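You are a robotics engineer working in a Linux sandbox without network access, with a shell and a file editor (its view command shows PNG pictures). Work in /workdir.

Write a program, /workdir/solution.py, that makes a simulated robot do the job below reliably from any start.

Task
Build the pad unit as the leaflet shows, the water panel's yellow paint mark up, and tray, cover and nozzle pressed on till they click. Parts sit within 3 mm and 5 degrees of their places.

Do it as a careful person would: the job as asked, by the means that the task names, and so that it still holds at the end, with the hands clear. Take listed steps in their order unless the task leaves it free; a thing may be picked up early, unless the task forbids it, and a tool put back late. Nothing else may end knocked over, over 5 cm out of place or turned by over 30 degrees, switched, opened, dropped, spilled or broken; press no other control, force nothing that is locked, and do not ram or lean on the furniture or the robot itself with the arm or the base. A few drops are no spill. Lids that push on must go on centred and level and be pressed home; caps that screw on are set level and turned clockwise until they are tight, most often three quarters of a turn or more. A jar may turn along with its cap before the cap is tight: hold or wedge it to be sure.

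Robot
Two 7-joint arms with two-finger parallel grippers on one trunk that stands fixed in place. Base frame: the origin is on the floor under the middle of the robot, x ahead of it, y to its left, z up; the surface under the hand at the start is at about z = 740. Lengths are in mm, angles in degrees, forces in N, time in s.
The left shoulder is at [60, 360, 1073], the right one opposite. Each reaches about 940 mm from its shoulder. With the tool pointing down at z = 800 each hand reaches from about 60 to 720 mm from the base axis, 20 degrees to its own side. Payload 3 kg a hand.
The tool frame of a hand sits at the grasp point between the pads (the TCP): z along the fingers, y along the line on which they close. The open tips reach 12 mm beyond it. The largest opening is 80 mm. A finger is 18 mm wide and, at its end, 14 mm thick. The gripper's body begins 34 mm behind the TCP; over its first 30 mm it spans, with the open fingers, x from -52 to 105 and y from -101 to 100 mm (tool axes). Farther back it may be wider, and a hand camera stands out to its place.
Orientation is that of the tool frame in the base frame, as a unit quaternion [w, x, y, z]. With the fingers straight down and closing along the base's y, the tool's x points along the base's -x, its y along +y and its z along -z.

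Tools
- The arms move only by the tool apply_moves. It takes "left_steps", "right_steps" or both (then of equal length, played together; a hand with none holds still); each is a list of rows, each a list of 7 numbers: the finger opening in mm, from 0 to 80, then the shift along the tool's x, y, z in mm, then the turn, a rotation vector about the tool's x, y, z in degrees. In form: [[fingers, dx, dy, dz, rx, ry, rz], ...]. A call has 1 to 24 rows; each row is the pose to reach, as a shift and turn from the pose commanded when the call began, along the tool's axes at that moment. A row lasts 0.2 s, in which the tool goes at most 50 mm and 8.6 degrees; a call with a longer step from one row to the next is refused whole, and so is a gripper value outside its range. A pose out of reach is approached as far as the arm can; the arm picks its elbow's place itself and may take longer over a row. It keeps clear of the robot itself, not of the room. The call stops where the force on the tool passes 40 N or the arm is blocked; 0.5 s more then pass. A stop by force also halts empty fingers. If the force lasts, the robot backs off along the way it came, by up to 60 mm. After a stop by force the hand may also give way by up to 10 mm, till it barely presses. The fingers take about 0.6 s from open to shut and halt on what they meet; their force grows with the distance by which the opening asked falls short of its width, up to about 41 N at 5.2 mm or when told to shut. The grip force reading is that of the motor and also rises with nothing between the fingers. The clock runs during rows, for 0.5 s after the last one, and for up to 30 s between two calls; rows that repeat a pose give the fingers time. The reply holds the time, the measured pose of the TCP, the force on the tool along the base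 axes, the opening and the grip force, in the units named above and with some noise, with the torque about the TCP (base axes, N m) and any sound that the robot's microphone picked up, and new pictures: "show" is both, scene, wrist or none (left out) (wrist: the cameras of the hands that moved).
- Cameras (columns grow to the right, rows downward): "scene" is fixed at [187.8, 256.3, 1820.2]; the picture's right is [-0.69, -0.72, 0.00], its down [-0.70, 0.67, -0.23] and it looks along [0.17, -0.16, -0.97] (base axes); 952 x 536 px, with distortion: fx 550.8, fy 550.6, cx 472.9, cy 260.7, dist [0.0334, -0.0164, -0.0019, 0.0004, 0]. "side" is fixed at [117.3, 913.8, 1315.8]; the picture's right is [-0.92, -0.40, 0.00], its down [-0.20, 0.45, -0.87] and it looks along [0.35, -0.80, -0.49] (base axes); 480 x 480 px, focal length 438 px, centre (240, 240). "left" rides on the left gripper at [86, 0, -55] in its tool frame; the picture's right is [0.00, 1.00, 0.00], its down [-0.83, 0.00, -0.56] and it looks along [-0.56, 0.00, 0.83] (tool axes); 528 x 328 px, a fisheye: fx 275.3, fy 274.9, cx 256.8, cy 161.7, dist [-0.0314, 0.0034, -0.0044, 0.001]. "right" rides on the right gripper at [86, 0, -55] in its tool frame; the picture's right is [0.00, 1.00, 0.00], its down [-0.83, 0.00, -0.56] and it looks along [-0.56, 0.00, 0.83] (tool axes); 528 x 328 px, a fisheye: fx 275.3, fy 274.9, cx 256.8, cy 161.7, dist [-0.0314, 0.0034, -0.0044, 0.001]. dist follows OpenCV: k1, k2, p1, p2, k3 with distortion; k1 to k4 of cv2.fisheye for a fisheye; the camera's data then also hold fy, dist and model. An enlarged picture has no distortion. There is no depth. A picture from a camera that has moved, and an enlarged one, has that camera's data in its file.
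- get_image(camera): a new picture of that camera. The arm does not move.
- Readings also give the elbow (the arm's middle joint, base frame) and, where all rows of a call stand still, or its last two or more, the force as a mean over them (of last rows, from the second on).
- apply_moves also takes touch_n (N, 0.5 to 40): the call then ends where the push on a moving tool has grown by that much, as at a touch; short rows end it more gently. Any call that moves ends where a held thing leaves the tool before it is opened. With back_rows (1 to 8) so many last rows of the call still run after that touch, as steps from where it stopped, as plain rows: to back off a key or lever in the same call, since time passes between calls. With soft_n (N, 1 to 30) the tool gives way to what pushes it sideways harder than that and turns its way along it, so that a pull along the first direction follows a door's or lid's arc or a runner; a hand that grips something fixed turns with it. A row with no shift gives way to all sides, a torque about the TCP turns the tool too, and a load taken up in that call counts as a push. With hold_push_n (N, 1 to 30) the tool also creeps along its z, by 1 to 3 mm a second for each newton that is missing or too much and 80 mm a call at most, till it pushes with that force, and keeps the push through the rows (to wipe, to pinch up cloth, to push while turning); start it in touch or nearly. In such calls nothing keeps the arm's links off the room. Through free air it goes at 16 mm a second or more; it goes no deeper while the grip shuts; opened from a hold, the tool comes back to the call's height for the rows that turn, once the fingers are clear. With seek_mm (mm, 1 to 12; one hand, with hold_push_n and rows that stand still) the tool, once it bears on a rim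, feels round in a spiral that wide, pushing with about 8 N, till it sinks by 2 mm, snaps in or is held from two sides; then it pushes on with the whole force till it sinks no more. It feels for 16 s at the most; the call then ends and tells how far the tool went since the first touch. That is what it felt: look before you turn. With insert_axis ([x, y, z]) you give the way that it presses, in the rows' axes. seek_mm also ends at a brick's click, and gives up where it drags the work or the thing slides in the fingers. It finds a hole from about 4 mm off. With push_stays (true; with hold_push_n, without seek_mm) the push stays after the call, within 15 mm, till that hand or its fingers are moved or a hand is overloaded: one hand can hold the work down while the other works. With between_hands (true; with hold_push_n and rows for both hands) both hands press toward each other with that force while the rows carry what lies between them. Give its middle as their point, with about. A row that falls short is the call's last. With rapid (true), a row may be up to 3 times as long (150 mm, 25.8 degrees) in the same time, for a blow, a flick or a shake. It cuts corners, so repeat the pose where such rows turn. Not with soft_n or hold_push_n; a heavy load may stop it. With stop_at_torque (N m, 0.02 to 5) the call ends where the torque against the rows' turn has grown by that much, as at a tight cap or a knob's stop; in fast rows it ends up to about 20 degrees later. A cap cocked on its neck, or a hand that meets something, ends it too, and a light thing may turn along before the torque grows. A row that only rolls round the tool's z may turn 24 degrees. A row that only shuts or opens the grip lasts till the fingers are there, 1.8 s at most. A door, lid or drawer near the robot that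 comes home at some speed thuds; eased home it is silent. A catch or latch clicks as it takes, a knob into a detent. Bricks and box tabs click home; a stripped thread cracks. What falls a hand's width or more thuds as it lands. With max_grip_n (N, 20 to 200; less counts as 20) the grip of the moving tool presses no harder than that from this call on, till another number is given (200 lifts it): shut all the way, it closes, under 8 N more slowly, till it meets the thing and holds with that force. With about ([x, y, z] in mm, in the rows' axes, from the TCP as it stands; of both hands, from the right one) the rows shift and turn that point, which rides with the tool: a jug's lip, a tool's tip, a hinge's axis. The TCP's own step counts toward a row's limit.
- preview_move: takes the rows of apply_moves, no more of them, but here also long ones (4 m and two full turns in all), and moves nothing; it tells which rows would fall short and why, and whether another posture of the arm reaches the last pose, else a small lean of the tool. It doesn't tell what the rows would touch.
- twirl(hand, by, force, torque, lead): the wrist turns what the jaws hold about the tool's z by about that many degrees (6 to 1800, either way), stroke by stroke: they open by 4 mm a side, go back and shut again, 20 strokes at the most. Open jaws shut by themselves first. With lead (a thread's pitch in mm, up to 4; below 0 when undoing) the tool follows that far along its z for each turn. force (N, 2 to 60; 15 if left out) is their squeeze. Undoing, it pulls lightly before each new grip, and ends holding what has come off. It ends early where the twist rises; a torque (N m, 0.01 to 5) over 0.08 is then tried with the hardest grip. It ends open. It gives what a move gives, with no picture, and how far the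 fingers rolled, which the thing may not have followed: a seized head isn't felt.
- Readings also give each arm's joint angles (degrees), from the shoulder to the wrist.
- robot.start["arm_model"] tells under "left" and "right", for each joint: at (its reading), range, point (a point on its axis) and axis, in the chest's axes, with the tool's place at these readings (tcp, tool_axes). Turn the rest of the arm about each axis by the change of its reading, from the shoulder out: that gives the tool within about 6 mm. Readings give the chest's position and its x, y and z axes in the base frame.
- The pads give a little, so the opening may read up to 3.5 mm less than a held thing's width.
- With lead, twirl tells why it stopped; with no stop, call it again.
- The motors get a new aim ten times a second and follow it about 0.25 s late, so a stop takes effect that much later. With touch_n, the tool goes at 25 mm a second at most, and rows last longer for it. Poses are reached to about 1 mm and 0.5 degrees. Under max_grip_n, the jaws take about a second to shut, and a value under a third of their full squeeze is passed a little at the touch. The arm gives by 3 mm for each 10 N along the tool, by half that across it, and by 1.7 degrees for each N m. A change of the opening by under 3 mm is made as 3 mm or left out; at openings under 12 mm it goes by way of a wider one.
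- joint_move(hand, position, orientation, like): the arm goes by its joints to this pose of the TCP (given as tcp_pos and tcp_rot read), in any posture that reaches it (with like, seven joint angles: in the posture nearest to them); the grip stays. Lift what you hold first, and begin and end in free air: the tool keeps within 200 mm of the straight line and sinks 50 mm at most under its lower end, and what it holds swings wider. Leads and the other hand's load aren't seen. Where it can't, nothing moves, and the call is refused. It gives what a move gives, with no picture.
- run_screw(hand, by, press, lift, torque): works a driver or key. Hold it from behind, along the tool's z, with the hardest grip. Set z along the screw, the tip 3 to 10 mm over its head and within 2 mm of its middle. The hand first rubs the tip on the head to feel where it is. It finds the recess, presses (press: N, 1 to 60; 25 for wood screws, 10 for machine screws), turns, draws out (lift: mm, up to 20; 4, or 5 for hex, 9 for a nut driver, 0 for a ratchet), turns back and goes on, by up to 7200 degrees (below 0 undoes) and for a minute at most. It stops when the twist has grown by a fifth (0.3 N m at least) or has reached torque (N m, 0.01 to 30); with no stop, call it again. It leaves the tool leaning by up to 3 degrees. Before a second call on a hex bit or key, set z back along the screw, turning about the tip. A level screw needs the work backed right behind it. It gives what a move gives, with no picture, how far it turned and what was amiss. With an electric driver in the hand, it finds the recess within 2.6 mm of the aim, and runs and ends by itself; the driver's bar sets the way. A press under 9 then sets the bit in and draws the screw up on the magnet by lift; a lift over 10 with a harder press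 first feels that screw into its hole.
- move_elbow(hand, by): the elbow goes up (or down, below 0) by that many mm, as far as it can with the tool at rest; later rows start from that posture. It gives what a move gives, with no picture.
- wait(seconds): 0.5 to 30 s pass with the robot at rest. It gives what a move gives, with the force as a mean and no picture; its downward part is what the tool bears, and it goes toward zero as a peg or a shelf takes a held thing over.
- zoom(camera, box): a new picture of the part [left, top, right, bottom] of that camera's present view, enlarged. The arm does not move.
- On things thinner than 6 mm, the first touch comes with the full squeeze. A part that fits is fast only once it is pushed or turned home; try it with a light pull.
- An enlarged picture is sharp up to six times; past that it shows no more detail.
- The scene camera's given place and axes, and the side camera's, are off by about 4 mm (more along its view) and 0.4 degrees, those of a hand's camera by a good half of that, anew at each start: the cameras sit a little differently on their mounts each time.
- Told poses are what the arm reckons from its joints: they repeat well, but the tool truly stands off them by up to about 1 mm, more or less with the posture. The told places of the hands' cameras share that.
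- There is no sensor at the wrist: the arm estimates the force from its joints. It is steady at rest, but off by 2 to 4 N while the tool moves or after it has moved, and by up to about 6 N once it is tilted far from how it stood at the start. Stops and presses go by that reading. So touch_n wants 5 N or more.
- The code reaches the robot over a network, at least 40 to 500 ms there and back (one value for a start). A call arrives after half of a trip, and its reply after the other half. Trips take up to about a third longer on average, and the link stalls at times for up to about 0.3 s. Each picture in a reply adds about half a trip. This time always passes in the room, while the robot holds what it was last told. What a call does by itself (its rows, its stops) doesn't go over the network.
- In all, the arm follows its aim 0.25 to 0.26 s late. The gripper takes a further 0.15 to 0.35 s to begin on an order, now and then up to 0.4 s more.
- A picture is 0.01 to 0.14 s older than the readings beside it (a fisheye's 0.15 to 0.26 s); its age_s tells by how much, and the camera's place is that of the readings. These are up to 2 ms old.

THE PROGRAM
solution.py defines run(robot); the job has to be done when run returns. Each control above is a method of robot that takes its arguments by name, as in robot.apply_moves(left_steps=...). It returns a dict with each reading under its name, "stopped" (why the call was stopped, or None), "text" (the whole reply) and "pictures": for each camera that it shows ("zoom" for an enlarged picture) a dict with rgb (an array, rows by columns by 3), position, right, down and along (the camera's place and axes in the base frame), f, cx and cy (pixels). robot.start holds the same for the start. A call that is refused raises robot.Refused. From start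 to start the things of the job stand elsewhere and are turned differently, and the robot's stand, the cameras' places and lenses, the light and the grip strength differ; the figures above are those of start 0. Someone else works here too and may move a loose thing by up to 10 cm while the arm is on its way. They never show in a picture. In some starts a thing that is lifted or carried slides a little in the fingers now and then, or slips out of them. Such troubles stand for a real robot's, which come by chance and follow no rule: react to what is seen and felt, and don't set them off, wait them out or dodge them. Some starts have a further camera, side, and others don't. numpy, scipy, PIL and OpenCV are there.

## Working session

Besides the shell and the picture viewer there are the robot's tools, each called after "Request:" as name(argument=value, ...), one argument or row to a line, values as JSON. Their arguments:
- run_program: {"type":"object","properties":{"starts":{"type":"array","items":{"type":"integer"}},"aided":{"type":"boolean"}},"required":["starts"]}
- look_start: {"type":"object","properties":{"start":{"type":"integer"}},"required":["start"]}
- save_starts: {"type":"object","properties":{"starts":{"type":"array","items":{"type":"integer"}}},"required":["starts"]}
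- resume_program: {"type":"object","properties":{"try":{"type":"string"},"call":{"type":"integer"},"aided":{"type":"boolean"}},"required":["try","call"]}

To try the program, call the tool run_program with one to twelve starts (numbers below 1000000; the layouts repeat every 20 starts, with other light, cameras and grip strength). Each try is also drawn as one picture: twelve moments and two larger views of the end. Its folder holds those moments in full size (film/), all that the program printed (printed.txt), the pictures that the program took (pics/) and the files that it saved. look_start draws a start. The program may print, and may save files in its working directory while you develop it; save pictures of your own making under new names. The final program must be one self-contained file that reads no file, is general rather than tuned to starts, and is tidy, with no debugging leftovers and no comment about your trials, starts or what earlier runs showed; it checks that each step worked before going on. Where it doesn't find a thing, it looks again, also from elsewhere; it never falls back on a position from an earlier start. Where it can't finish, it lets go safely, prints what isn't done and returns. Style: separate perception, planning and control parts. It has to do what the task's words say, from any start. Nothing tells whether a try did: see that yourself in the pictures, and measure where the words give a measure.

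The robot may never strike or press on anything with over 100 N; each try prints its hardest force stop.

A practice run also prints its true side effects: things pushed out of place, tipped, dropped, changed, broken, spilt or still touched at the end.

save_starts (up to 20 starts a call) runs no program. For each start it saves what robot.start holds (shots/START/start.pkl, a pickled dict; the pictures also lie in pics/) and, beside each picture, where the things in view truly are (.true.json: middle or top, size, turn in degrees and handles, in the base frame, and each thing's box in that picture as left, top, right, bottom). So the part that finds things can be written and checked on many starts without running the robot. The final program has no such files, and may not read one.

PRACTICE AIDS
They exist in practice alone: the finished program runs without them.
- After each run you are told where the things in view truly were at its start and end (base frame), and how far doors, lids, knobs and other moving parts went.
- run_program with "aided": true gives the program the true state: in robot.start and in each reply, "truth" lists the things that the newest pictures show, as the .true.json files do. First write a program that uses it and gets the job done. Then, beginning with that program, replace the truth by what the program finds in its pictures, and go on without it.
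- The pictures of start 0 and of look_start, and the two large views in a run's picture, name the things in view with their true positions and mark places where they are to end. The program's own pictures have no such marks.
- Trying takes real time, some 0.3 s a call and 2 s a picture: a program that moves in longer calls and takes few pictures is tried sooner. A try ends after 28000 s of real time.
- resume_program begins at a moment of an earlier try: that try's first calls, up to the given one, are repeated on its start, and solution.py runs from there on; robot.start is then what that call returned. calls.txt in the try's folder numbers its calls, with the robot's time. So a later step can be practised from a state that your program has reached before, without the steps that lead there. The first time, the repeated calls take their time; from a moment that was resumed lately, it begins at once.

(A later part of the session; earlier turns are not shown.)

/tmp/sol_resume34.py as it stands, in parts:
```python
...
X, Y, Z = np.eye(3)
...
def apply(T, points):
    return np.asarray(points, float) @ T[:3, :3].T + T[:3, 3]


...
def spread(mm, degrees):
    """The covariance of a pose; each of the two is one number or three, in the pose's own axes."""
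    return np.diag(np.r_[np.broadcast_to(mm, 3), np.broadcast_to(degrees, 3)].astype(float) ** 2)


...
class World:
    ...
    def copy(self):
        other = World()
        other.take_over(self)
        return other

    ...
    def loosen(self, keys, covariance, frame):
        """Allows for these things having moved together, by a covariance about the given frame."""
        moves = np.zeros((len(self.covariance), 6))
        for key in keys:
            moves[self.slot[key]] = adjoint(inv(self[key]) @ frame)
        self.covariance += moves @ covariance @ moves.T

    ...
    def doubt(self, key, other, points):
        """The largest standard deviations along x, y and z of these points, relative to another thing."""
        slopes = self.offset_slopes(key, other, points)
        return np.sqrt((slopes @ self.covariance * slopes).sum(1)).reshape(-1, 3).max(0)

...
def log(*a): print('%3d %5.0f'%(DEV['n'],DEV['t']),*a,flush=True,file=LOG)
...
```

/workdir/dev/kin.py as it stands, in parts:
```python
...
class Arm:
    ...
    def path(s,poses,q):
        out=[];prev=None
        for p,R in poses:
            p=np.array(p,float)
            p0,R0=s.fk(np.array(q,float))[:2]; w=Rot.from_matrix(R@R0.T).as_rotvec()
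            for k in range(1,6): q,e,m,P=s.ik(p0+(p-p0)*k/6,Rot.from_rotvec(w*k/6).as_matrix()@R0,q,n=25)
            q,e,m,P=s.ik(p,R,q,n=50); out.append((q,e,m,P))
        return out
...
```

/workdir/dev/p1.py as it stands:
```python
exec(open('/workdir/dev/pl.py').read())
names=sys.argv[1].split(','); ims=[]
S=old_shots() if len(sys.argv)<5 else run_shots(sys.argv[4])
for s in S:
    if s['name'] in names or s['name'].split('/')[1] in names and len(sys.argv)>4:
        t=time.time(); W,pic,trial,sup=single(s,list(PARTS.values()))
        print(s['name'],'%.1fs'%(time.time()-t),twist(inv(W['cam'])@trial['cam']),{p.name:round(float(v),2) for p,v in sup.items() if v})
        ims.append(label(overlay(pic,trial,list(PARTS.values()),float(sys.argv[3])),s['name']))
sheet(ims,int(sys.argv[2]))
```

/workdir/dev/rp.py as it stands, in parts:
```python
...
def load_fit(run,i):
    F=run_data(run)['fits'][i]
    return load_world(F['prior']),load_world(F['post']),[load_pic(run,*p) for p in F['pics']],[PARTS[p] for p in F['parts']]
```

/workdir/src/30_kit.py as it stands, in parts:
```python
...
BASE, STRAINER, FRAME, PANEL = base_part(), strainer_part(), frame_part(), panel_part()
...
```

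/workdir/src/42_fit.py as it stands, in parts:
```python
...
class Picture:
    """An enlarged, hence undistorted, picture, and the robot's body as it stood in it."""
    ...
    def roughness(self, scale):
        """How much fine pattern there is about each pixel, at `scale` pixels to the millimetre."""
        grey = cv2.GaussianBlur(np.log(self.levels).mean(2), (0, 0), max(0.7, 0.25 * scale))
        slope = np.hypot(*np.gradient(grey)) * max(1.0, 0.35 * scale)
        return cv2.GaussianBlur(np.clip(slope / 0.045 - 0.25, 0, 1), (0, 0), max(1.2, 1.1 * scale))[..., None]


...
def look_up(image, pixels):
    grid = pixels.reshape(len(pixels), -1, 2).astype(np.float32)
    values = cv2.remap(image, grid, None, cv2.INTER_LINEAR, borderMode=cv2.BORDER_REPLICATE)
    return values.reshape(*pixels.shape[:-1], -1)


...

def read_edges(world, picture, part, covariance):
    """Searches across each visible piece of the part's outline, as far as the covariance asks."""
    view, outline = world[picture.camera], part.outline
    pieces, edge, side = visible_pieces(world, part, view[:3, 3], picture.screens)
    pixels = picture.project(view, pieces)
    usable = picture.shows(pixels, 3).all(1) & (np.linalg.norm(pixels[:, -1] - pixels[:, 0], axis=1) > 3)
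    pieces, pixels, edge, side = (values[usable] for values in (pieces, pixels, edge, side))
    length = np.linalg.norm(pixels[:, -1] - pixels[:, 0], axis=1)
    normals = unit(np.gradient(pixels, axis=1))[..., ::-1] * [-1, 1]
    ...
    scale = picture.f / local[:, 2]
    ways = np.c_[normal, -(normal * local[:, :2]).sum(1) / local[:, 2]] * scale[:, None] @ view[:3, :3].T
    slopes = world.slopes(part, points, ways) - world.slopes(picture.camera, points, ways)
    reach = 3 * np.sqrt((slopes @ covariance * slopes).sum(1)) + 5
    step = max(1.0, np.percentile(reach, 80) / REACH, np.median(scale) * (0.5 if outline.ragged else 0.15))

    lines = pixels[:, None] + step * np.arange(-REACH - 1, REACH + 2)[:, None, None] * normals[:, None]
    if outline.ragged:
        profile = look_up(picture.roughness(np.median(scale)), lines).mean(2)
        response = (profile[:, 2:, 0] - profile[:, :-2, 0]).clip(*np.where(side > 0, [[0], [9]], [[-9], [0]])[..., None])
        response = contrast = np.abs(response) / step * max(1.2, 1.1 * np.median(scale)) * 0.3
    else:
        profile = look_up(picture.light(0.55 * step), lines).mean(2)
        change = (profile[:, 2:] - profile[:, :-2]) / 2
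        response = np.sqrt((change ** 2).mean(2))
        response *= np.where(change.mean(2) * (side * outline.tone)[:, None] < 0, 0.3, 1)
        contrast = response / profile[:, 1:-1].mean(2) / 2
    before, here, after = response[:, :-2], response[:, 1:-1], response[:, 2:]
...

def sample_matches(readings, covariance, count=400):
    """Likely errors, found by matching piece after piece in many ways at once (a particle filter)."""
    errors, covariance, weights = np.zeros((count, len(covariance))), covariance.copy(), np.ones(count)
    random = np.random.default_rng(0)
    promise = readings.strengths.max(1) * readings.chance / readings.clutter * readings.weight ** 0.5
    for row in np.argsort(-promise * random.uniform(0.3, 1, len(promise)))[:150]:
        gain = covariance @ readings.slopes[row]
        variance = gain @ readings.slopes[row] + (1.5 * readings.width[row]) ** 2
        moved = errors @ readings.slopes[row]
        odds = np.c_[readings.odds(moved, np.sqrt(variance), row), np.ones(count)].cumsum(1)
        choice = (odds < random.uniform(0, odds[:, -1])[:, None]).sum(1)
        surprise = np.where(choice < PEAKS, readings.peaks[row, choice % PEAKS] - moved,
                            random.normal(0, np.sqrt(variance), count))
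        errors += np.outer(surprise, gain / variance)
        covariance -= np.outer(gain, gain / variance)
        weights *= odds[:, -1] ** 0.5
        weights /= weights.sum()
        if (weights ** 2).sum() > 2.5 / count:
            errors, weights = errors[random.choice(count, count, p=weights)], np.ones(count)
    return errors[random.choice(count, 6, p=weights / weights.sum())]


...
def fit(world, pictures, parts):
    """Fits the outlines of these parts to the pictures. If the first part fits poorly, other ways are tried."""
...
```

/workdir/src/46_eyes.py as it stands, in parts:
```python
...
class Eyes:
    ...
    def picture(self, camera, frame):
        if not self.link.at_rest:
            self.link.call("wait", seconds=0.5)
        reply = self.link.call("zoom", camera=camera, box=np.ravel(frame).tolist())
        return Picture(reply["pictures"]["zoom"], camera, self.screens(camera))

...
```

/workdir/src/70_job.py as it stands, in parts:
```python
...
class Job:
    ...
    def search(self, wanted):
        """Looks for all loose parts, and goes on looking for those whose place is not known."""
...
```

View /workdir/v/m.png

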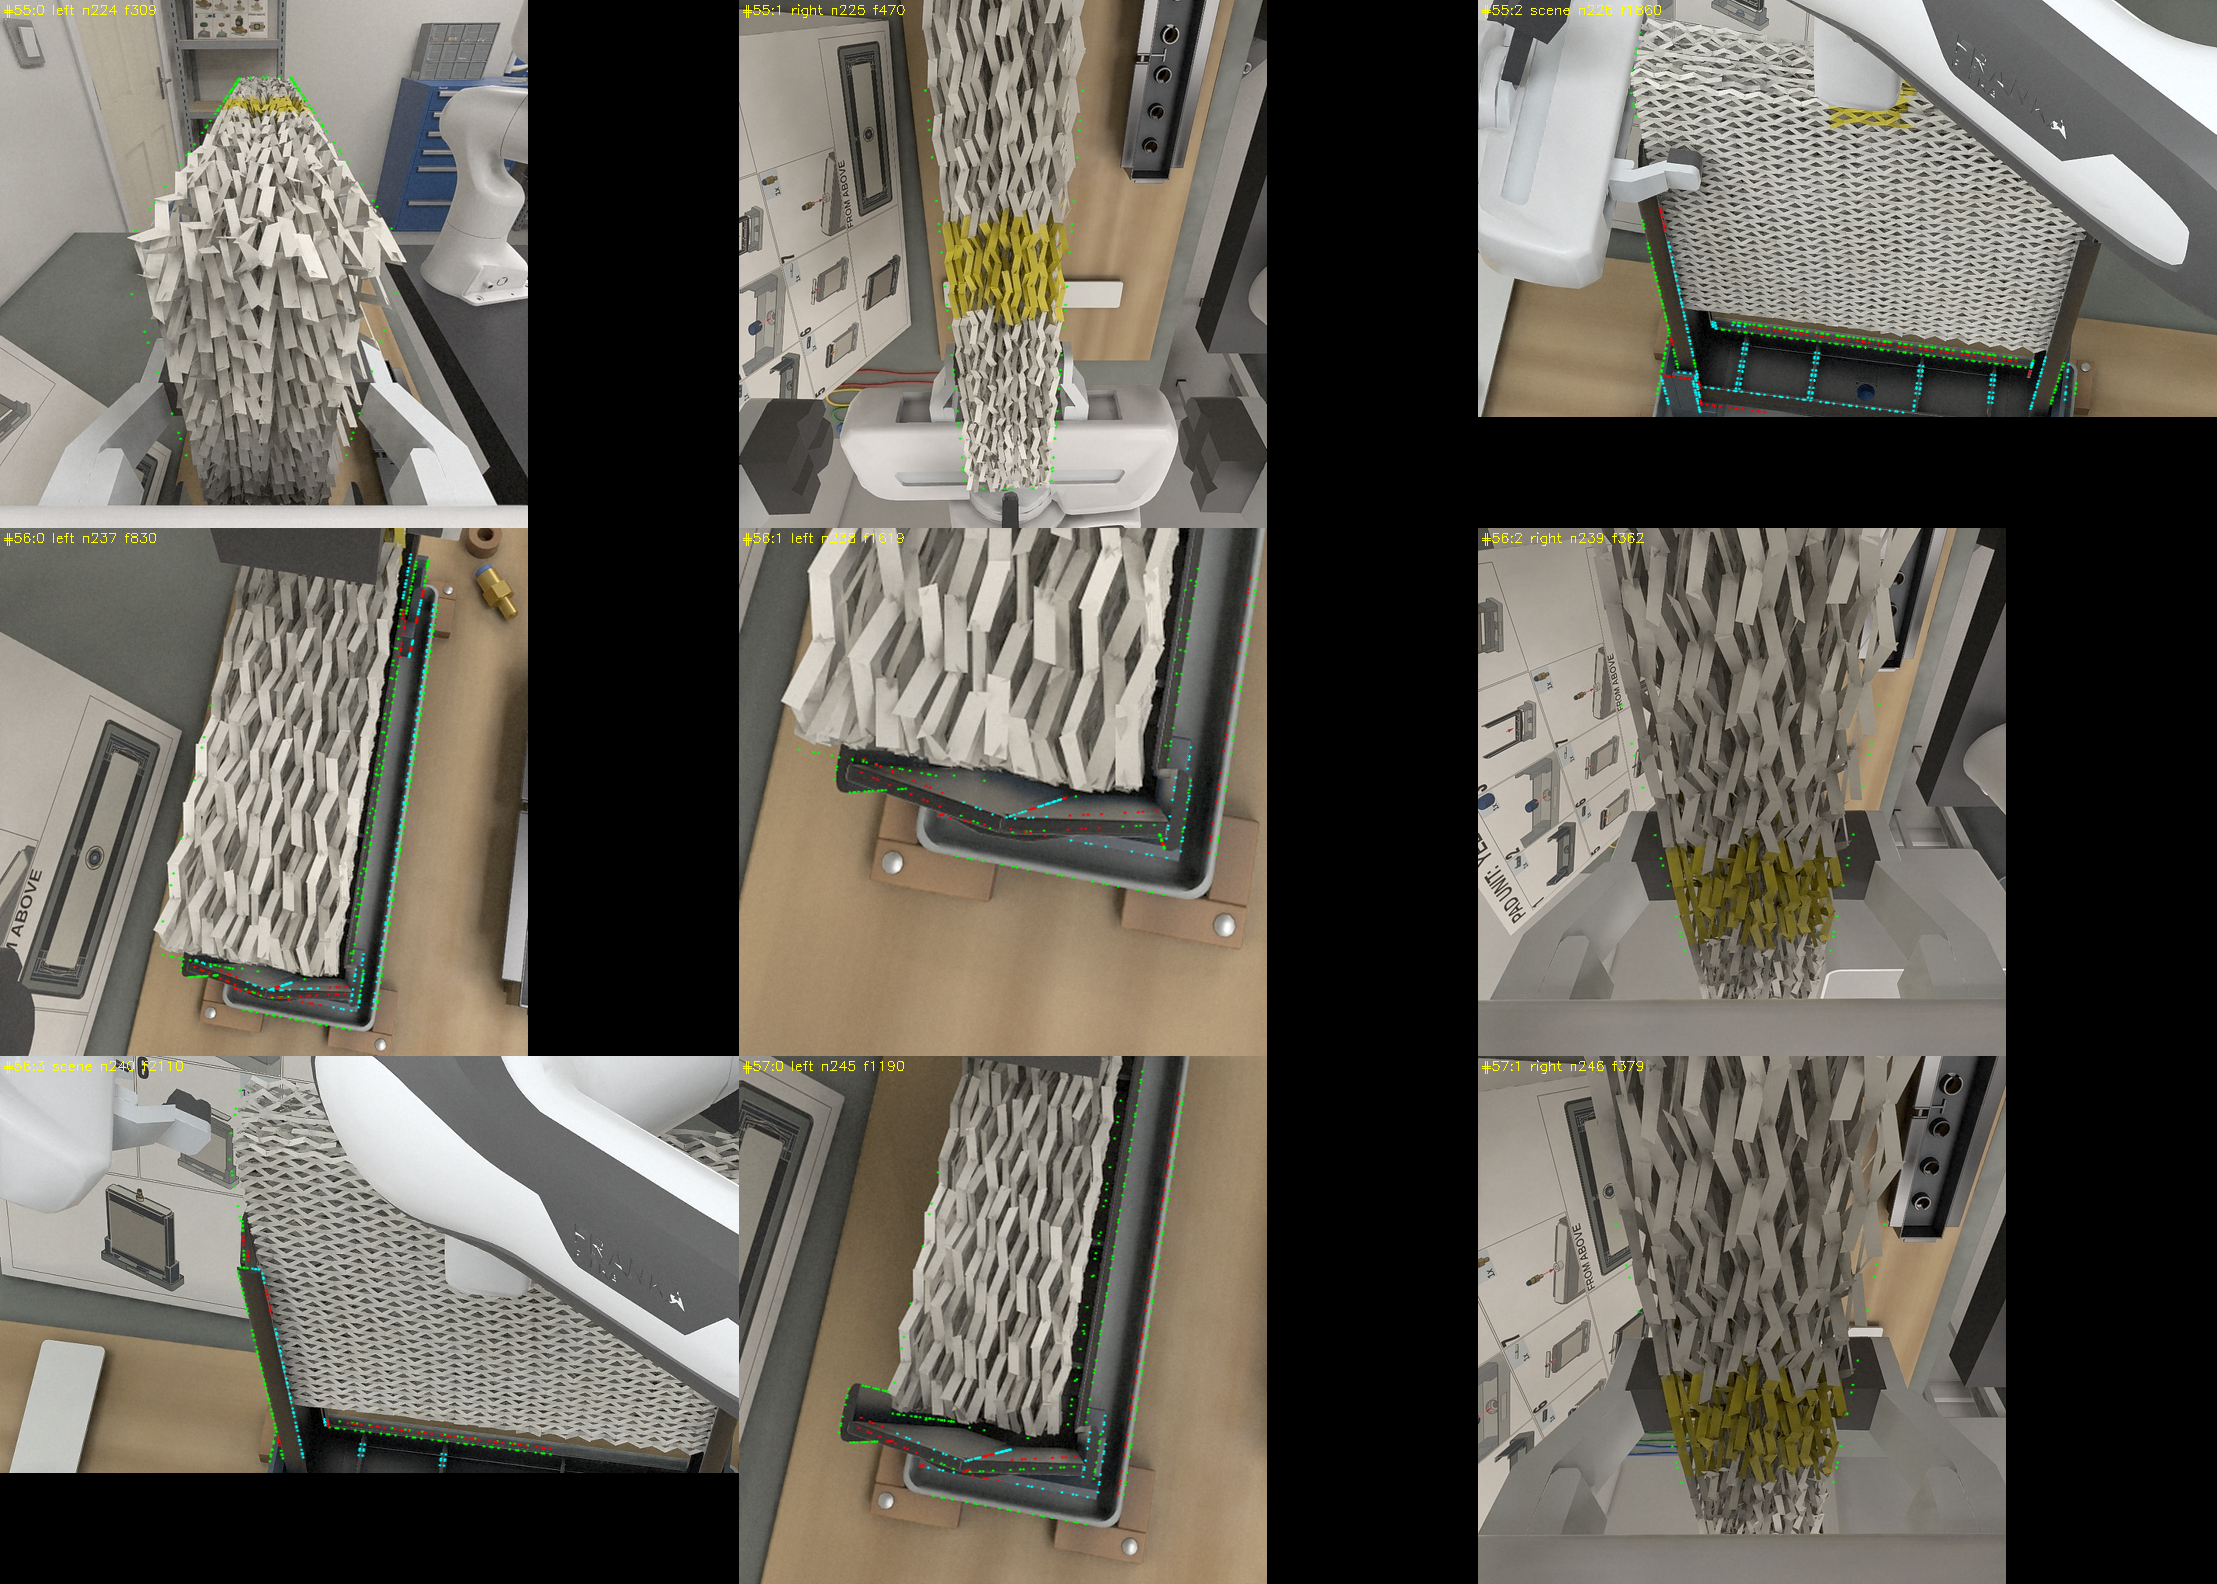

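```bash
cd /workdir && cat > dev/panelstat.py <<'EOF'
# panelstat.py half runs...: single-look error of the panel, against truth, with a loosened prior
exec(open('/workdir/dev/rp.py').read())
import re
if os.environ.get('PATCH'): exec(open(os.environ['PATCH']).read())
rows=[]
for run in map(os.path.basename,sys.argv[1:]):
    second=False
    for l in open(f'runs/{run}/log.txt'):
        if 'second panel' in l: second=True
        m=re.search(r'#(\d+) follow \S+ (\w+) panel [\d.]+ d\S+ T-B\[([^\]]+)\] y\S+ t\S+; frame ([\d.]+) d\S+ T-B\[([^\]]+)\]',l)
        if not m or float(m[4])<0.5: continue
        i=int(m[1]); W,T,pics,parts=load_fit(run,i)
        mid=lambda X,p,z: apply(X[p],[0,0,z])
        tp=mid(T,PANEL,0)+np.array(m[3].split(),float); tf=mid(T,FRAME,134.8)+np.array(m[5].split(),float)
        P=T.copy(); P.loosen([PANEL],spread(2.5,1.0),P[PANEL]); R=fit(P,pics,parts); X=R.world
        err=(mid(X,PANEL,0)-tp)-(mid(X,FRAME,134.8)-tf); old=(mid(T,PANEL,0)-tp)-(mid(T,FRAME,134.8)-tf)
        h=tp[2]-938
        rows.append((run,i,0 if h>200 else 1 if h>60 else 2,*err,*old,R.support[PANEL],*X.doubt(PANEL,FRAME,mid(X,PANEL,0)[None])))
a=np.array([r[2:] for r in rows])
for k in range(3):
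    b=a[a[:,0]==k]; print(k,len(b),'mean',b[:,1:4].mean(0),'rms',np.sqrt((b[:,1:4]**2).mean(0)),'max',np.abs(b[:,1:4]).max(0),'| logged rms',np.sqrt((b[:,4:7]**2).mean(0)),'support %.2f min %.2f'%(b[:,7].mean(),b[:,7].min()),'doubt',b[:,8:].mean(0))
pickle.dump(rows,open('/tmp/ps_%s.pkl'%os.path.basename(os.environ.get('PATCH','now')),'wb'))
EOF
python - <<'EOF'
src=open('/workdir/src/42_fit.py').read()
a=src.index('def read_edges'); b=src.index('def sample_matches')
f=src[a:b].replace("""        profile = look_up(picture.roughness(np.median(scale)), lines).mean(2)
""","""        along = normal[:, ::-1] * [-1, 1]
        profile = look_up(picture.grain(np.median(scale)), lines).mean(2) @ np.c_[along ** 2, 2 * along.prod(1)][..., None] * GAIN
""")
open('/tmp/p1.py','w').write('''GAIN=2.5
def grain(self, scale):
    grey = cv2.GaussianBlur(np.log(self.levels).mean(2), (0, 0), max(0.7, 0.25 * scale))
    down, right = np.multiply(np.gradient(grey), max(1.0, 0.35 * scale))
    slope = np.hypot(down, right) + 1e-6
    tensor = np.dstack([right ** 2, down ** 2, right * down]) * (np.clip(slope / 0.045 - 0.25, 0, 1) / slope ** 2)[..., None]
    return cv2.GaussianBlur(tensor.astype(np.float32), (0, 0), max(1.2, 1.1 * scale))
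Picture.grain=grain
'''+f)
EOF
export OMP_NUM_THREADS=1; (time python dev/panelstat.py runs/030_* runs/025_*) > /tmp/o0 2>&1 & (PATCH=/tmp/p1.py python dev/panelstat.py runs/030_* runs/025_*) > /tmp/o1 2>&1; wait; cat /tmp/o0 /tmp/o1
```

```text
0 72 mean [-0.78  0.72 -1.46] rms [0.99 1.33 1.64] max [2.4  3.65 3.05] | logged rms [0.86 1.25 1.47] support 0.81 min 0.76 doubt [0.34 0.5  0.67]
1 71 mean [-0.33  0.66 -1.89] rms [1.48 1.5  2.06] max [4.51 4.18 3.63] | logged rms [1.18 1.35 1.83] support 0.84 min 0.78 doubt [0.64 0.74 0.8 ]
2 75 mean [ 0.32 -0.02 -1.26] rms [2.03 1.46 1.53] max [7.43 4.66 3.79] | logged rms [1.49 1.08 1.52] support 0.81 min 0.66 doubt [0.98 1.13 1.12]

real	2m22.389s
user	2m16.167s
sys	0m1.500s
0 72 mean [-0.11 -0.22 -3.52] rms [1.38 1.58 3.68] max [3.41 4.53 6.95] | logged rms [0.86 1.25 1.47] support 0.76 min 0.66 doubt [0.33 0.52 0.68]
1 71 mean [ 0.54  0.51 -3.06] rms [2.2  1.43 3.28] max [7.1  3.71 6.48] | logged rms [1.18 1.35 1.83] support 0.77 min 0.67 doubt [0.65 0.7  0.81]
2 75 mean [ 0.13  0.37 -2.86] rms [2.12 1.54 3.01] max [4.48 5.4  5.56] | logged rms [1.49 1.08 1.52] support 0.79 min 0.61 doubt [0.92 0.99 1.11]
```

```bash
cd /workdir && cat dev/chain.py; cat dev/second.py | head -30; sed -n 1,84p src/10_geometry.py
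```

```text
# chain.py run first last : replays the logged fits with the present estimator, carrying the differences along
import sys; _m=__name__; __name__='x'
exec(open('/workdir/dev/rf.py').read())
exec('\n'.join(l for l in open('src/46_eyes.py').read().split('class Eyes')[0].split('\n')))
def unloosened(F,W,parts):
    if F.get('motion') is not None: return F['motion'],F['frame']
    if not F['tag'].startswith('follow'): return None,None
    notes=eval(F['tag'][6:]); bar=.42; k=2
    for j,n in enumerate(notes):
        if n>=bar-.001: k=j; bar=n+.04
    p=parts[0]; held=W.carrier[p] in('left tool','right tool')
    motion,frame=(SLIP,W[W.carrier[p]]) if held else (flat(3,2),p.solids.at(W[p]).middle) if len(parts)==1 else (spread(2,1),W[p])
    for k in range(k,-1,-1):
        V=W.copy(); V.loosen([p],-(.02,1,8)[k]*motion*.99,frame)
        if np.linalg.eigvalsh(V.covariance).min()>-1e-3: break
    else: V=W
    e,v=np.linalg.eigh(V.covariance); W.covariance=v*e.clip(0)@v.T; return motion,frame
def chain(run,first,last,only=None,quiet=False):
    old=new=None; out={}
    for i in range(first,min(last+1,len(run_data(run)['fits']))):
        F=run_data(run)['fits'][i]
        if F['tag'] in('identify','tour') or 'pads' in F['parts'] or (only and F['parts'][0] not in only): continue
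        W,T,pics,parts=load_fit(run,i); tr=truth_centres(run,i,T); motion,frame=unloosened(F,W,parts)
        if old:
            L=W.copy()
            for k in [k for k in W.slot if k in W and k in old]:
                if W.carrier[k]==old.carrier[k] and np.less(apart(W.local[k],old.local[k]),(.01,.01) if isinstance(k,Part) and k is not FRAME else (2,1)).all():
                    d=inv(old.local[k])@new.local[k]
                    if 'tool' in str(k): d=between(pose(),d,np.clip(np.linalg.norm(twist(W.local[k]))/max(np.linalg.norm(twist(old.local[k])),1e-6),0,1))
                    W.local[k]=W.local[k]@d
            for k in W.parts:
                if k in old and W.carrier[k]!=old.carrier[k] and k not in W.mounted and 'tool' in str(old.carrier[k]):
                    W.local[k]=W.local[k]@inv(old[k])@new[k]
                if k in old and 'tool' in str(W.carrier[k]) and old.carrier[k] is BASE:
                    W.local[k]=W.local[k]@between(pose(),inv(old[k])@new[k],0)
        R=explain(W,pics,parts) if motion is None else follow(W,pics,parts[0],parts[1:],motion,frame)
        T2=R.world if R else W; p=parts[0]; old,new=T,T2; out[i]=(W,T2,pics,parts,tr)
        if not quiet: print(i,p.name,'held' if 'tool' in str(W.carrier[p]) else '    ',''.join(q.camera[0] for q in pics).ljust(9),
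          ' '.join('%.2f:%3.0f'%(r.support[p],r.evidence)+' *'[r is R] for r in DEV['follow']) if motion is not None else '',tb(T,tr,p),'->',tb(T2,tr,p),'d%.1f/%.1f'%apart(W[p],T2[p]),*[tb(T2,tr,q) for q in parts[1:2]],flush=True)
    return out
if _m=='__main__': chain(sys.argv[1],int(sys.argv[2]),int(sys.argv[3]),sys.argv[4:])
exec(open('/workdir/dev/rp.py').read())
import re,sys,glob,os
for run in sorted(glob.glob('runs/02[45]_start*')):
    run=os.path.basename(run); F=run_data(run)['fits']; rows=[]
    for l in open(f'runs/{run}/log.txt'):
        m=re.search(r'#(\d+) follow \S+ (\w+) panel \d\.\d\d d\S+ T-B\[([^\]]*)\]',l)
        if not m: continue
        i=int(m[1]); W,T,pics,parts=None,None,None,None
        f=F[i]; car=f['post']['carrier']['panel']
        if 'tool' not in car: continue
        def get(w,k): return w['local'][k] if w['carrier'].get(k) is None else get(w,w['carrier'][k])@w['local'][k]
        told=get(f['post'],car.replace('tool','as told'))
        if told[2,2]>-0.8 or told[2,3]<1000 or abs(get(f['post'],'panel')[2,2])<0.9 or len(f['parts'])<2: continue
        c=get(f['post'],'panel')[:3,3]; t=c+np.array(m[3].split(),float); p=get(f['prior'],'panel')[:3,3]
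        rows.append('%s %s|%s'%(car[0],np.round(apply(inv(told),t)[:2],1),np.round(apply(inv(told),c)[:2],1)))
    print(run[-2:],' '.join(rows))
# ==================================================================================================
# Geometry. Poses are 4 x 4 matrices, lengths are in mm and angles in degrees.
# ==================================================================================================

X, Y, Z = np.eye(3)


def unit(v):
    v = np.asarray(v, float)
    return v / np.maximum(np.linalg.norm(v, axis=-1, keepdims=True), 1e-9)


def pose(position=(0, 0, 0), rotation=np.eye(3)):
    T = np.eye(4)
    T[:3, :3], T[:3, 3] = rotation, position
    return T


def shift(x=0.0, y=0.0, z=0.0):
    return pose((x, y, z))


def turn(axis, angle):
    return pose(rotation=Rotation.from_rotvec(unit(axis) * np.radians(angle)).as_matrix())


def axes(z, y):
    """The turn that has this z axis, and its y axis as near to y as can be."""
    z = unit(z)
    y = unit(y - z * np.dot(y, z))
    return pose(rotation=np.column_stack([np.cross(y, z), y, z]))


def inv(T):
    return pose(-T[:3, :3].T @ T[:3, 3], T[:3, :3].T)


def apply(T, points):
    return np.asarray(points, float) @ T[:3, :3].T + T[:3, 3]


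def twist(T):
    """The shift and the rotation vector of a pose, as six numbers."""
    return np.r_[T[:3, 3], Rotation.from_matrix(T[:3, :3]).as_rotvec(degrees=True)]


def from_twist(v):
    return pose(v[:3], Rotation.from_rotvec(v[3:], degrees=True).as_matrix())


def apart(A, B):
    """The distance and the angle between two poses."""
    v = twist(inv(A) @ B)
    return np.linalg.norm(v[:3]), np.linalg.norm(v[3:])


def between(A, B, fraction):
    return A @ from_twist(twist(inv(A) @ B) * fraction)


def angle_between(a, b):
    return np.degrees(np.arccos(np.clip(unit(a) @ unit(b), -1, 1)))


def direction(heading, elevation=0.0):
    h, e = np.radians([heading, elevation])
    return np.array([np.cos(h) * np.cos(e), np.sin(h) * np.cos(e), np.sin(e)])


def span(limits):
    """A pair of limits; a single number stands for minus and plus that."""
    return np.array(sorted(limits) if np.ndim(limits) else (-limits, limits), float)


def spread(mm, degrees):
    """The covariance of a pose; each of the two is one number or three, in the pose's own axes."""
    return np.diag(np.r_[np.broadcast_to(mm, 3), np.broadcast_to(degrees, 3)].astype(float) ** 2)


def flat(mm, degrees):
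    """The covariance of a thing that may have slid on what it stands on."""
    return spread(np.r_[np.broadcast_to(mm, 2), 0], (0, 0, degrees))
```

```bash
cd /workdir && ls && wc -l src/*.py && cat src/42_fit.py
```

```text
__pycache__
build.sh
dev
last.sh
lg.sh
log.txt
pics
runs
shots
solution.py
src
start0
tl.sh
v
    33 src/00_head.py
   168 src/10_geometry.py
   107 src/25_robot.py
    69 src/28_outline.py
   102 src/29_shapes.py
   180 src/30_kit.py
   158 src/38_world.py
   287 src/42_fit.py
   105 src/44_search.py
   207 src/46_eyes.py
   263 src/50_planning.py
   187 src/60_control.py
   457 src/70_job.py
  2323 total
# ==================================================================================================
# Perception: fitting outlines to pictures
# ==================================================================================================

PEAKS = 5             # how many edges are kept along each search line
REACH = 32            # steps to each side along a search line
LEAST_SUPPORT = 0.42  # the share of a part's edges that must be found to follow it,
FAIR_SUPPORT = 0.55   # to know it anew,
GOOD_SUPPORT = 0.62   # to try no other match nearby,
SURE_SUPPORT = 0.7    # and to look for it nowhere else


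class Picture:
    """An enlarged, hence undistorted, picture, and the robot's body as it stood in it."""

    def __init__(self, data, camera, screens):
        self.rgb, self.camera, self.screens = data["rgb"], camera, screens
        self.f, self.centre = data["f"], np.array([data["cx"], data["cy"]])
        self.size = np.array(self.rgb.shape[1::-1])
        self.levels = self.rgb.astype(np.float32) + 16

    def project(self, view, points):
        local = (points - view[:3, 3]) @ view[:3, :3]
        return local[..., :2] / np.maximum(local[..., 2:], 1e-3) * self.f + self.centre

    def shows(self, pixels, margin=0):
        return ((pixels >= margin) & (pixels <= self.size - 1 - margin)).all(-1)

    def light(self, blur):
        """The picture in proportion to the light, so that blurring leaves its edges in place."""
        return cv2.GaussianBlur(self.levels ** 2, (0, 0), blur)

    def tints(self, blur):
        """How light, how warm and how green each pixel is."""
        red, green, blue = np.moveaxis(cv2.GaussianBlur(np.log(self.levels), (0, 0), blur), -1, 0)
        return np.stack([(red + green + blue) / 3, red - blue, green - (red + blue) / 2], -1)

    def roughness(self, scale):
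        """How much fine pattern there is about each pixel, at `scale` pixels to the millimetre."""
        grey = cv2.GaussianBlur(np.log(self.levels).mean(2), (0, 0), max(0.7, 0.25 * scale))
        slope = np.hypot(*np.gradient(grey)) * max(1.0, 0.35 * scale)
        return cv2.GaussianBlur(np.clip(slope / 0.045 - 0.25, 0, 1), (0, 0), max(1.2, 1.1 * scale))[..., None]


def model_error(outline):
    """How closely the true edges keep to an outline."""
    return 1.2 if outline.ragged else 0.25


def look_up(image, pixels):
    grid = pixels.reshape(len(pixels), -1, 2).astype(np.float32)
    values = cv2.remap(image, grid, None, cv2.INTER_LINEAR, borderMode=cv2.BORDER_REPLICATE)
    return values.reshape(*pixels.shape[:-1], -1)


def visible_pieces(world, part, eye, screens):
    """The pieces of a part's outline that can be seen from the eye, the edge that each is on, and
    the side (1 or -1) on which the part lies where a piece is on its silhouette."""
    outline, T = part.outline, world[part]
    pieces, edge = outline.pieces(apply(inv(T), eye))
    pieces, body = apply(T, pieces), outline.body.at(T)
    middle = pieces[:, PIECE_POINTS // 2]
    aside = unit(np.cross(middle - eye, pieces[:, -1] - pieces[:, 0]))
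    covered = [body.hide(eye, 2 * (middle + way * aside) - eye, 0).astype(int) for way in (1.2, -1.2)]
    side = covered[0] - covered[1]
    others = sum((other.outline.body.at(world[other]) for other in world.parts if other is not part), body + screens)
    if BASE in world:
        others += BOARD_FIXTURES.at(world.board)
    seen = np.flatnonzero(side != 0 if outline.ragged else side == side)
    hidden = others.hide(eye, pieces[seen][:, [0, PIECE_POINTS // 2, -1]].reshape(-1, 3)).reshape(-1, 3)
    seen = seen[~hidden.any(1)]
    return pieces[seen], edge[seen], side[seen]


@dataclass
class Readings:
    """For each piece of outline: what edges lie across it, and how it would move with each error."""

    slopes: np.ndarray       # pixels across the piece for each error of the world
    peaks: np.ndarray        # where the edges lie, in pixels from the piece
    strengths: np.ndarray
    clutter: np.ndarray      # how much edge strength there is to a pixel of search line
    width: np.ndarray        # how closely the true edge is expected
    chance: np.ndarray       # that it shows at all
    weight: np.ndarray       # less than 1, since the pieces of one edge share their errors
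    owner: np.ndarray
    ways: np.ndarray         # the direction in the room that lies across the piece
    debug: np.ndarray  #D

    @staticmethod
    def joined(several):
        return Readings(*(np.concatenate(columns) for columns in zip(*(vars(one).values() for one in several))))

    def odds(self, moved, width, rows=slice(None)):
        """For pieces moved so far, how well each edge explains them, against none doing so."""
        off = (self.peaks[rows] - moved[..., None]) / width[..., None]
        scale = self.chance[rows] / (1 - self.chance[rows]) / (2.5 * width * self.clutter[rows])
        return self.strengths[rows] * scale[..., None] * np.exp(-0.5 * off ** 2)


def read_edges(world, picture, part, covariance):
    """Searches across each visible piece of the part's outline, as far as the covariance asks."""
    view, outline = world[picture.camera], part.outline
    pieces, edge, side = visible_pieces(world, part, view[:3, 3], picture.screens)
    pixels = picture.project(view, pieces)
    usable = picture.shows(pixels, 3).all(1) & (np.linalg.norm(pixels[:, -1] - pixels[:, 0], axis=1) > 3)
    pieces, pixels, edge, side = (values[usable] for values in (pieces, pixels, edge, side))
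    length = np.linalg.norm(pixels[:, -1] - pixels[:, 0], axis=1)
    normals = unit(np.gradient(pixels, axis=1))[..., ::-1] * [-1, 1]
    middle, normal = pixels[:, PIECE_POINTS // 2], normals[:, PIECE_POINTS // 2]
    offsets = middle[None] - middle[:, None]
    crowded = ((np.abs(normal @ normal.T) > 0.97) & (np.abs((offsets * normal[:, None]).sum(2)) < 2.5)
               & (np.linalg.norm(offsets, axis=2) < 0.7 * length[:, None] + 2.5) & (edge != edge[:, None])).any(1)
    keep = (side != 0) | ~crowded
    if keep.sum() < 3:
        return None
    points, pixels, normals, normal, edge, side, length = (
        values[keep] for values in (pieces[:, PIECE_POINTS // 2], pixels, normals, normal, edge, side, length))

    local = apply(inv(view), points)
    scale = picture.f / local[:, 2]
    ways = np.c_[normal, -(normal * local[:, :2]).sum(1) / local[:, 2]] * scale[:, None] @ view[:3, :3].T
    slopes = world.slopes(part, points, ways) - world.slopes(picture.camera, points, ways)
    reach = 3 * np.sqrt((slopes @ covariance * slopes).sum(1)) + 5
    step = max(1.0, np.percentile(reach, 80) / REACH, np.median(scale) * (0.5 if outline.ragged else 0.15))

    lines = pixels[:, None] + step * np.arange(-REACH - 1, REACH + 2)[:, None, None] * normals[:, None]
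    if outline.ragged:
        profile = look_up(picture.roughness(np.median(scale)), lines).mean(2)
        response = (profile[:, 2:, 0] - profile[:, :-2, 0]).clip(*np.where(side > 0, [[0], [9]], [[-9], [0]])[..., None])
        response = contrast = np.abs(response) / step * max(1.2, 1.1 * np.median(scale)) * 0.3
    else:
        profile = look_up(picture.light(0.55 * step), lines).mean(2)
        change = (profile[:, 2:] - profile[:, :-2]) / 2
        response = np.sqrt((change ** 2).mean(2))
        response *= np.where(change.mean(2) * (side * outline.tone)[:, None] < 0, 0.3, 1)
        contrast = response / profile[:, 1:-1].mean(2) / 2
    before, here, after = response[:, :-2], response[:, 1:-1], response[:, 2:]
    floor = np.maximum(0.008, 2.5 * np.percentile(contrast, 25, axis=1, keepdims=True))
    strength = np.where(contrast > floor, contrast / (contrast + 0.05), 0)[:, 1:-1] * (here > before) * (here >= after)
    place = step * (np.arange(1 - REACH, REACH) + 0.5 * (before - after) / np.minimum(before - 2 * here + after, -1e-9))
    near = np.abs(np.arange(1 - REACH, REACH) * step) < np.maximum(reach, 10 * step)[:, None]
    best = np.argsort(-strength * near, axis=1)[:, :PEAKS]
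    clutter = ((strength * near).sum(1) + 0.6) / near.sum(1) / step
    width = np.hypot(0.45 * step, scale * model_error(outline))
    weight = np.bincount(edge)[edge] ** -0.5 * np.minimum(length / 12, 1) * np.where(side != 0, 1, 0.5)
    return Readings(slopes, np.take_along_axis(np.where(strength > 0, place, 0), best, 1),
                    np.take_along_axis(strength * near, best, 1), clutter, width, np.where(side != 0, 0.85, 0.55),
                    weight, np.full(len(edge), part), unit(ways),
                    np.c_[edge, side, pixels[:, 0], pixels[:, -1], normal, ways @ world[part][:3, :3], apply(inv(world[part]), points)],  #D
                    )


def sample_matches(readings, covariance, count=400):
    """Likely errors, found by matching piece after piece in many ways at once (a particle filter)."""
    errors, covariance, weights = np.zeros((count, len(covariance))), covariance.copy(), np.ones(count)
    random = np.random.default_rng(0)
    promise = readings.strengths.max(1) * readings.chance / readings.clutter * readings.weight ** 0.5
    for row in np.argsort(-promise * random.uniform(0.3, 1, len(promise)))[:150]:
        gain = covariance @ readings.slopes[row]
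        variance = gain @ readings.slopes[row] + (1.5 * readings.width[row]) ** 2
        moved = errors @ readings.slopes[row]
        odds = np.c_[readings.odds(moved, np.sqrt(variance), row), np.ones(count)].cumsum(1)
        choice = (odds < random.uniform(0, odds[:, -1])[:, None]).sum(1)
        surprise = np.where(choice < PEAKS, readings.peaks[row, choice % PEAKS] - moved,
                            random.normal(0, np.sqrt(variance), count))
        errors += np.outer(surprise, gain / variance)
        covariance -= np.outer(gain, gain / variance)
        weights *= odds[:, -1] ** 0.5
        weights /= weights.sum()
        if (weights ** 2).sum() > 2.5 / count:
            errors, weights = errors[random.choice(count, count, p=weights)], np.ones(count)
    return errors[random.choice(count, 6, p=weights / weights.sum())]


def polish(readings, covariance, so_far, error):
    """The nearest best error by reweighted least squares, its covariance, and the evidence for it: the
    logarithm of how much likelier the readings are with the outlines there than with nothing there.

    The readings were taken with the error `so_far` already allowed for."""
    slopes = readings.slopes
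    for blur in (1.6, 1.3, 1, 1, 1, 1):
        odds = readings.odds(slopes @ (error - so_far), blur * readings.width)
        total = odds.sum(1)
        target = (odds * readings.peaks).sum(1) / np.maximum(total, 1e-12) + slopes @ so_far
        weighted = slopes.T * (total / (1 + total) * readings.weight / readings.width ** 2)
        shrink = np.linalg.inv(np.eye(len(covariance)) + covariance @ weighted @ slopes)
        error = shrink @ covariance @ weighted @ target
    surprise = error @ weighted @ (target - slopes @ error)
    evidence = readings.weight @ np.log((1 + total) * (1 - readings.chance)) + (np.linalg.slogdet(shrink)[1] - surprise) / 2
    return error, shrink @ covariance, evidence, total


def share_found(readings, found, part):
    """The share of a part's edges that were found. The direction that is worst borne out counts for
    half, since a part that has slid along its length still matches on its long sides."""
    own = readings.owner == part
    weight, ways = (readings.weight * readings.chance)[own], readings.ways[own]
    overall = weight @ found[own] / (weight.sum() + 0.5)
    directional = np.linalg.solve(ways.T * weight @ ways + np.eye(3) / 2,
                                  ways.T * weight * found[own] @ ways + overall * np.eye(3) / 2)
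    return (overall + np.linalg.eigvals(directional).real.min()) / 2


@dataclass
class Fit:
    world: World          # as it is in the light of some pictures
    support: dict         # for each part, the share of its edges that were found
    evidence: float
    error: np.ndarray     # by which the world was corrected
    reach: np.ndarray     # the covariance within which a better fit may still lie


def improve(world, pictures, parts, last, search=True):
    """The distinct fits that are found from an earlier one on, the best first."""
    found = [read_edges(last.world, picture, part, last.reach) for picture in pictures for part in parts]
    if not any(found):
        return [last]
    readings, fits = Readings.joined(filter(None, found)), []
    starts = [last.error, *(last.error + sample_matches(readings, last.reach) if search else ())]
    optima = [polish(readings, world.covariance, last.error, start) for start in starts]
    for error, left, evidence, odds in sorted(optima, key=lambda optimum: -optimum[2]):
        if all(np.abs(readings.slopes @ (error - other.error) / readings.width).max() > 5 for other in fits):
            trial = world.copy()
            trial.correct(error)
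            trial.covariance = (left + left.T) / 2
            support = {part: share_found(readings, odds / (1 + odds), part) for part in parts}
            fits.append(Fit(trial, support, evidence, error, 4 * left + 0.03 * last.reach))
    return fits


def fit(world, pictures, parts):
    """Fits the outlines of these parts to the pictures. If the first part fits poorly, other ways are tried."""
    fits, start = [], Fit(world.copy(), dict.fromkeys(parts, 0.0), 0.0, np.zeros(len(world.covariance)), world.covariance)
    for rough in improve(world, pictures, parts, start)[:3]:
        better = improve(world, pictures, parts, rough)[0]
        fits.append(improve(world, pictures, parts, better, search=False)[0])
        if all(fits[-1].support[part] >= GOOD_SUPPORT for part in parts[:1]):
            break
    return max(fits, key=lambda one: one.evidence)


def explain(world, pictures, parts):
    """A fit of those of the parts that show in the pictures."""
    result = fit(world, pictures, parts)
    if any(0 < share < LEAST_SUPPORT for share in result.support.values()):
        rest = explain(world, pictures, [part for part in parts if result.support[part] >= LEAST_SUPPORT])
        DEV['rejected'] = result  #D
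        return replace(rest, support={**dict.fromkeys(parts, 0.0), **rest.support})
    return result


def follow(world, pictures, part, others, motion, frame, least):
    """Fits a part that may have moved by a covariance about a frame, taking it to have moved no more than
    the pictures call for. Gives None if it does not show in them."""
    results = []
    for scale, doubt, needed in ((0.02, 0, least), (1, 3, least), (8, 6, least + 0.13)):
        trial = world.copy()
        trial.loosen([part], scale * motion, frame)
        result = explain(trial, pictures, [part, *others])
        result.evidence -= doubt
        DEV['follow'] = DEV.get('follow', []) * (doubt > 0) + [result]  #D
        if result.support[part] >= needed:
            results.append(result)
    return max(results, key=lambda result: result.evidence, default=None)


def foresee(world, view, screens, parts):
    """The world with the covariance that it would have after a picture of these parts from this pose."""
    trial, eye = world.copy(), view[:3, 3]
    trial.place("trial camera", view, spread(1, 0.2))
    known = np.zeros_like(trial.covariance)
    for part in parts:
        pieces, edge, side = visible_pieces(world, part, eye, screens)
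        points = pieces[:, PIECE_POINTS // 2]
        rays, local = points - eye, apply(inv(view), points)
        ways = np.cross(unit(rays), pieces[:, -1] - pieces[:, 0])
        distance = np.linalg.norm(rays, axis=1)
        weight = (np.bincount(edge)[edge] ** -0.5 * np.where(side != 0, 0.8, 0.2)
                  * np.minimum(np.linalg.norm(ways, axis=1) * 50 / distance, 1)
                  * (np.abs(local[:, :2]) < [1.1, 0.6] * local[:, 2:]).all(1))
        slopes = trial.slopes(part, points, unit(ways)) - trial.slopes("trial camera", points, unit(ways))
        known += slopes.T * weight / (model_error(part.outline) ** 2 + (distance / 1000) ** 2) @ slopes
    trial.covariance = np.linalg.solve(np.eye(len(known)) + trial.covariance @ known, trial.covariance)
    return trial
```

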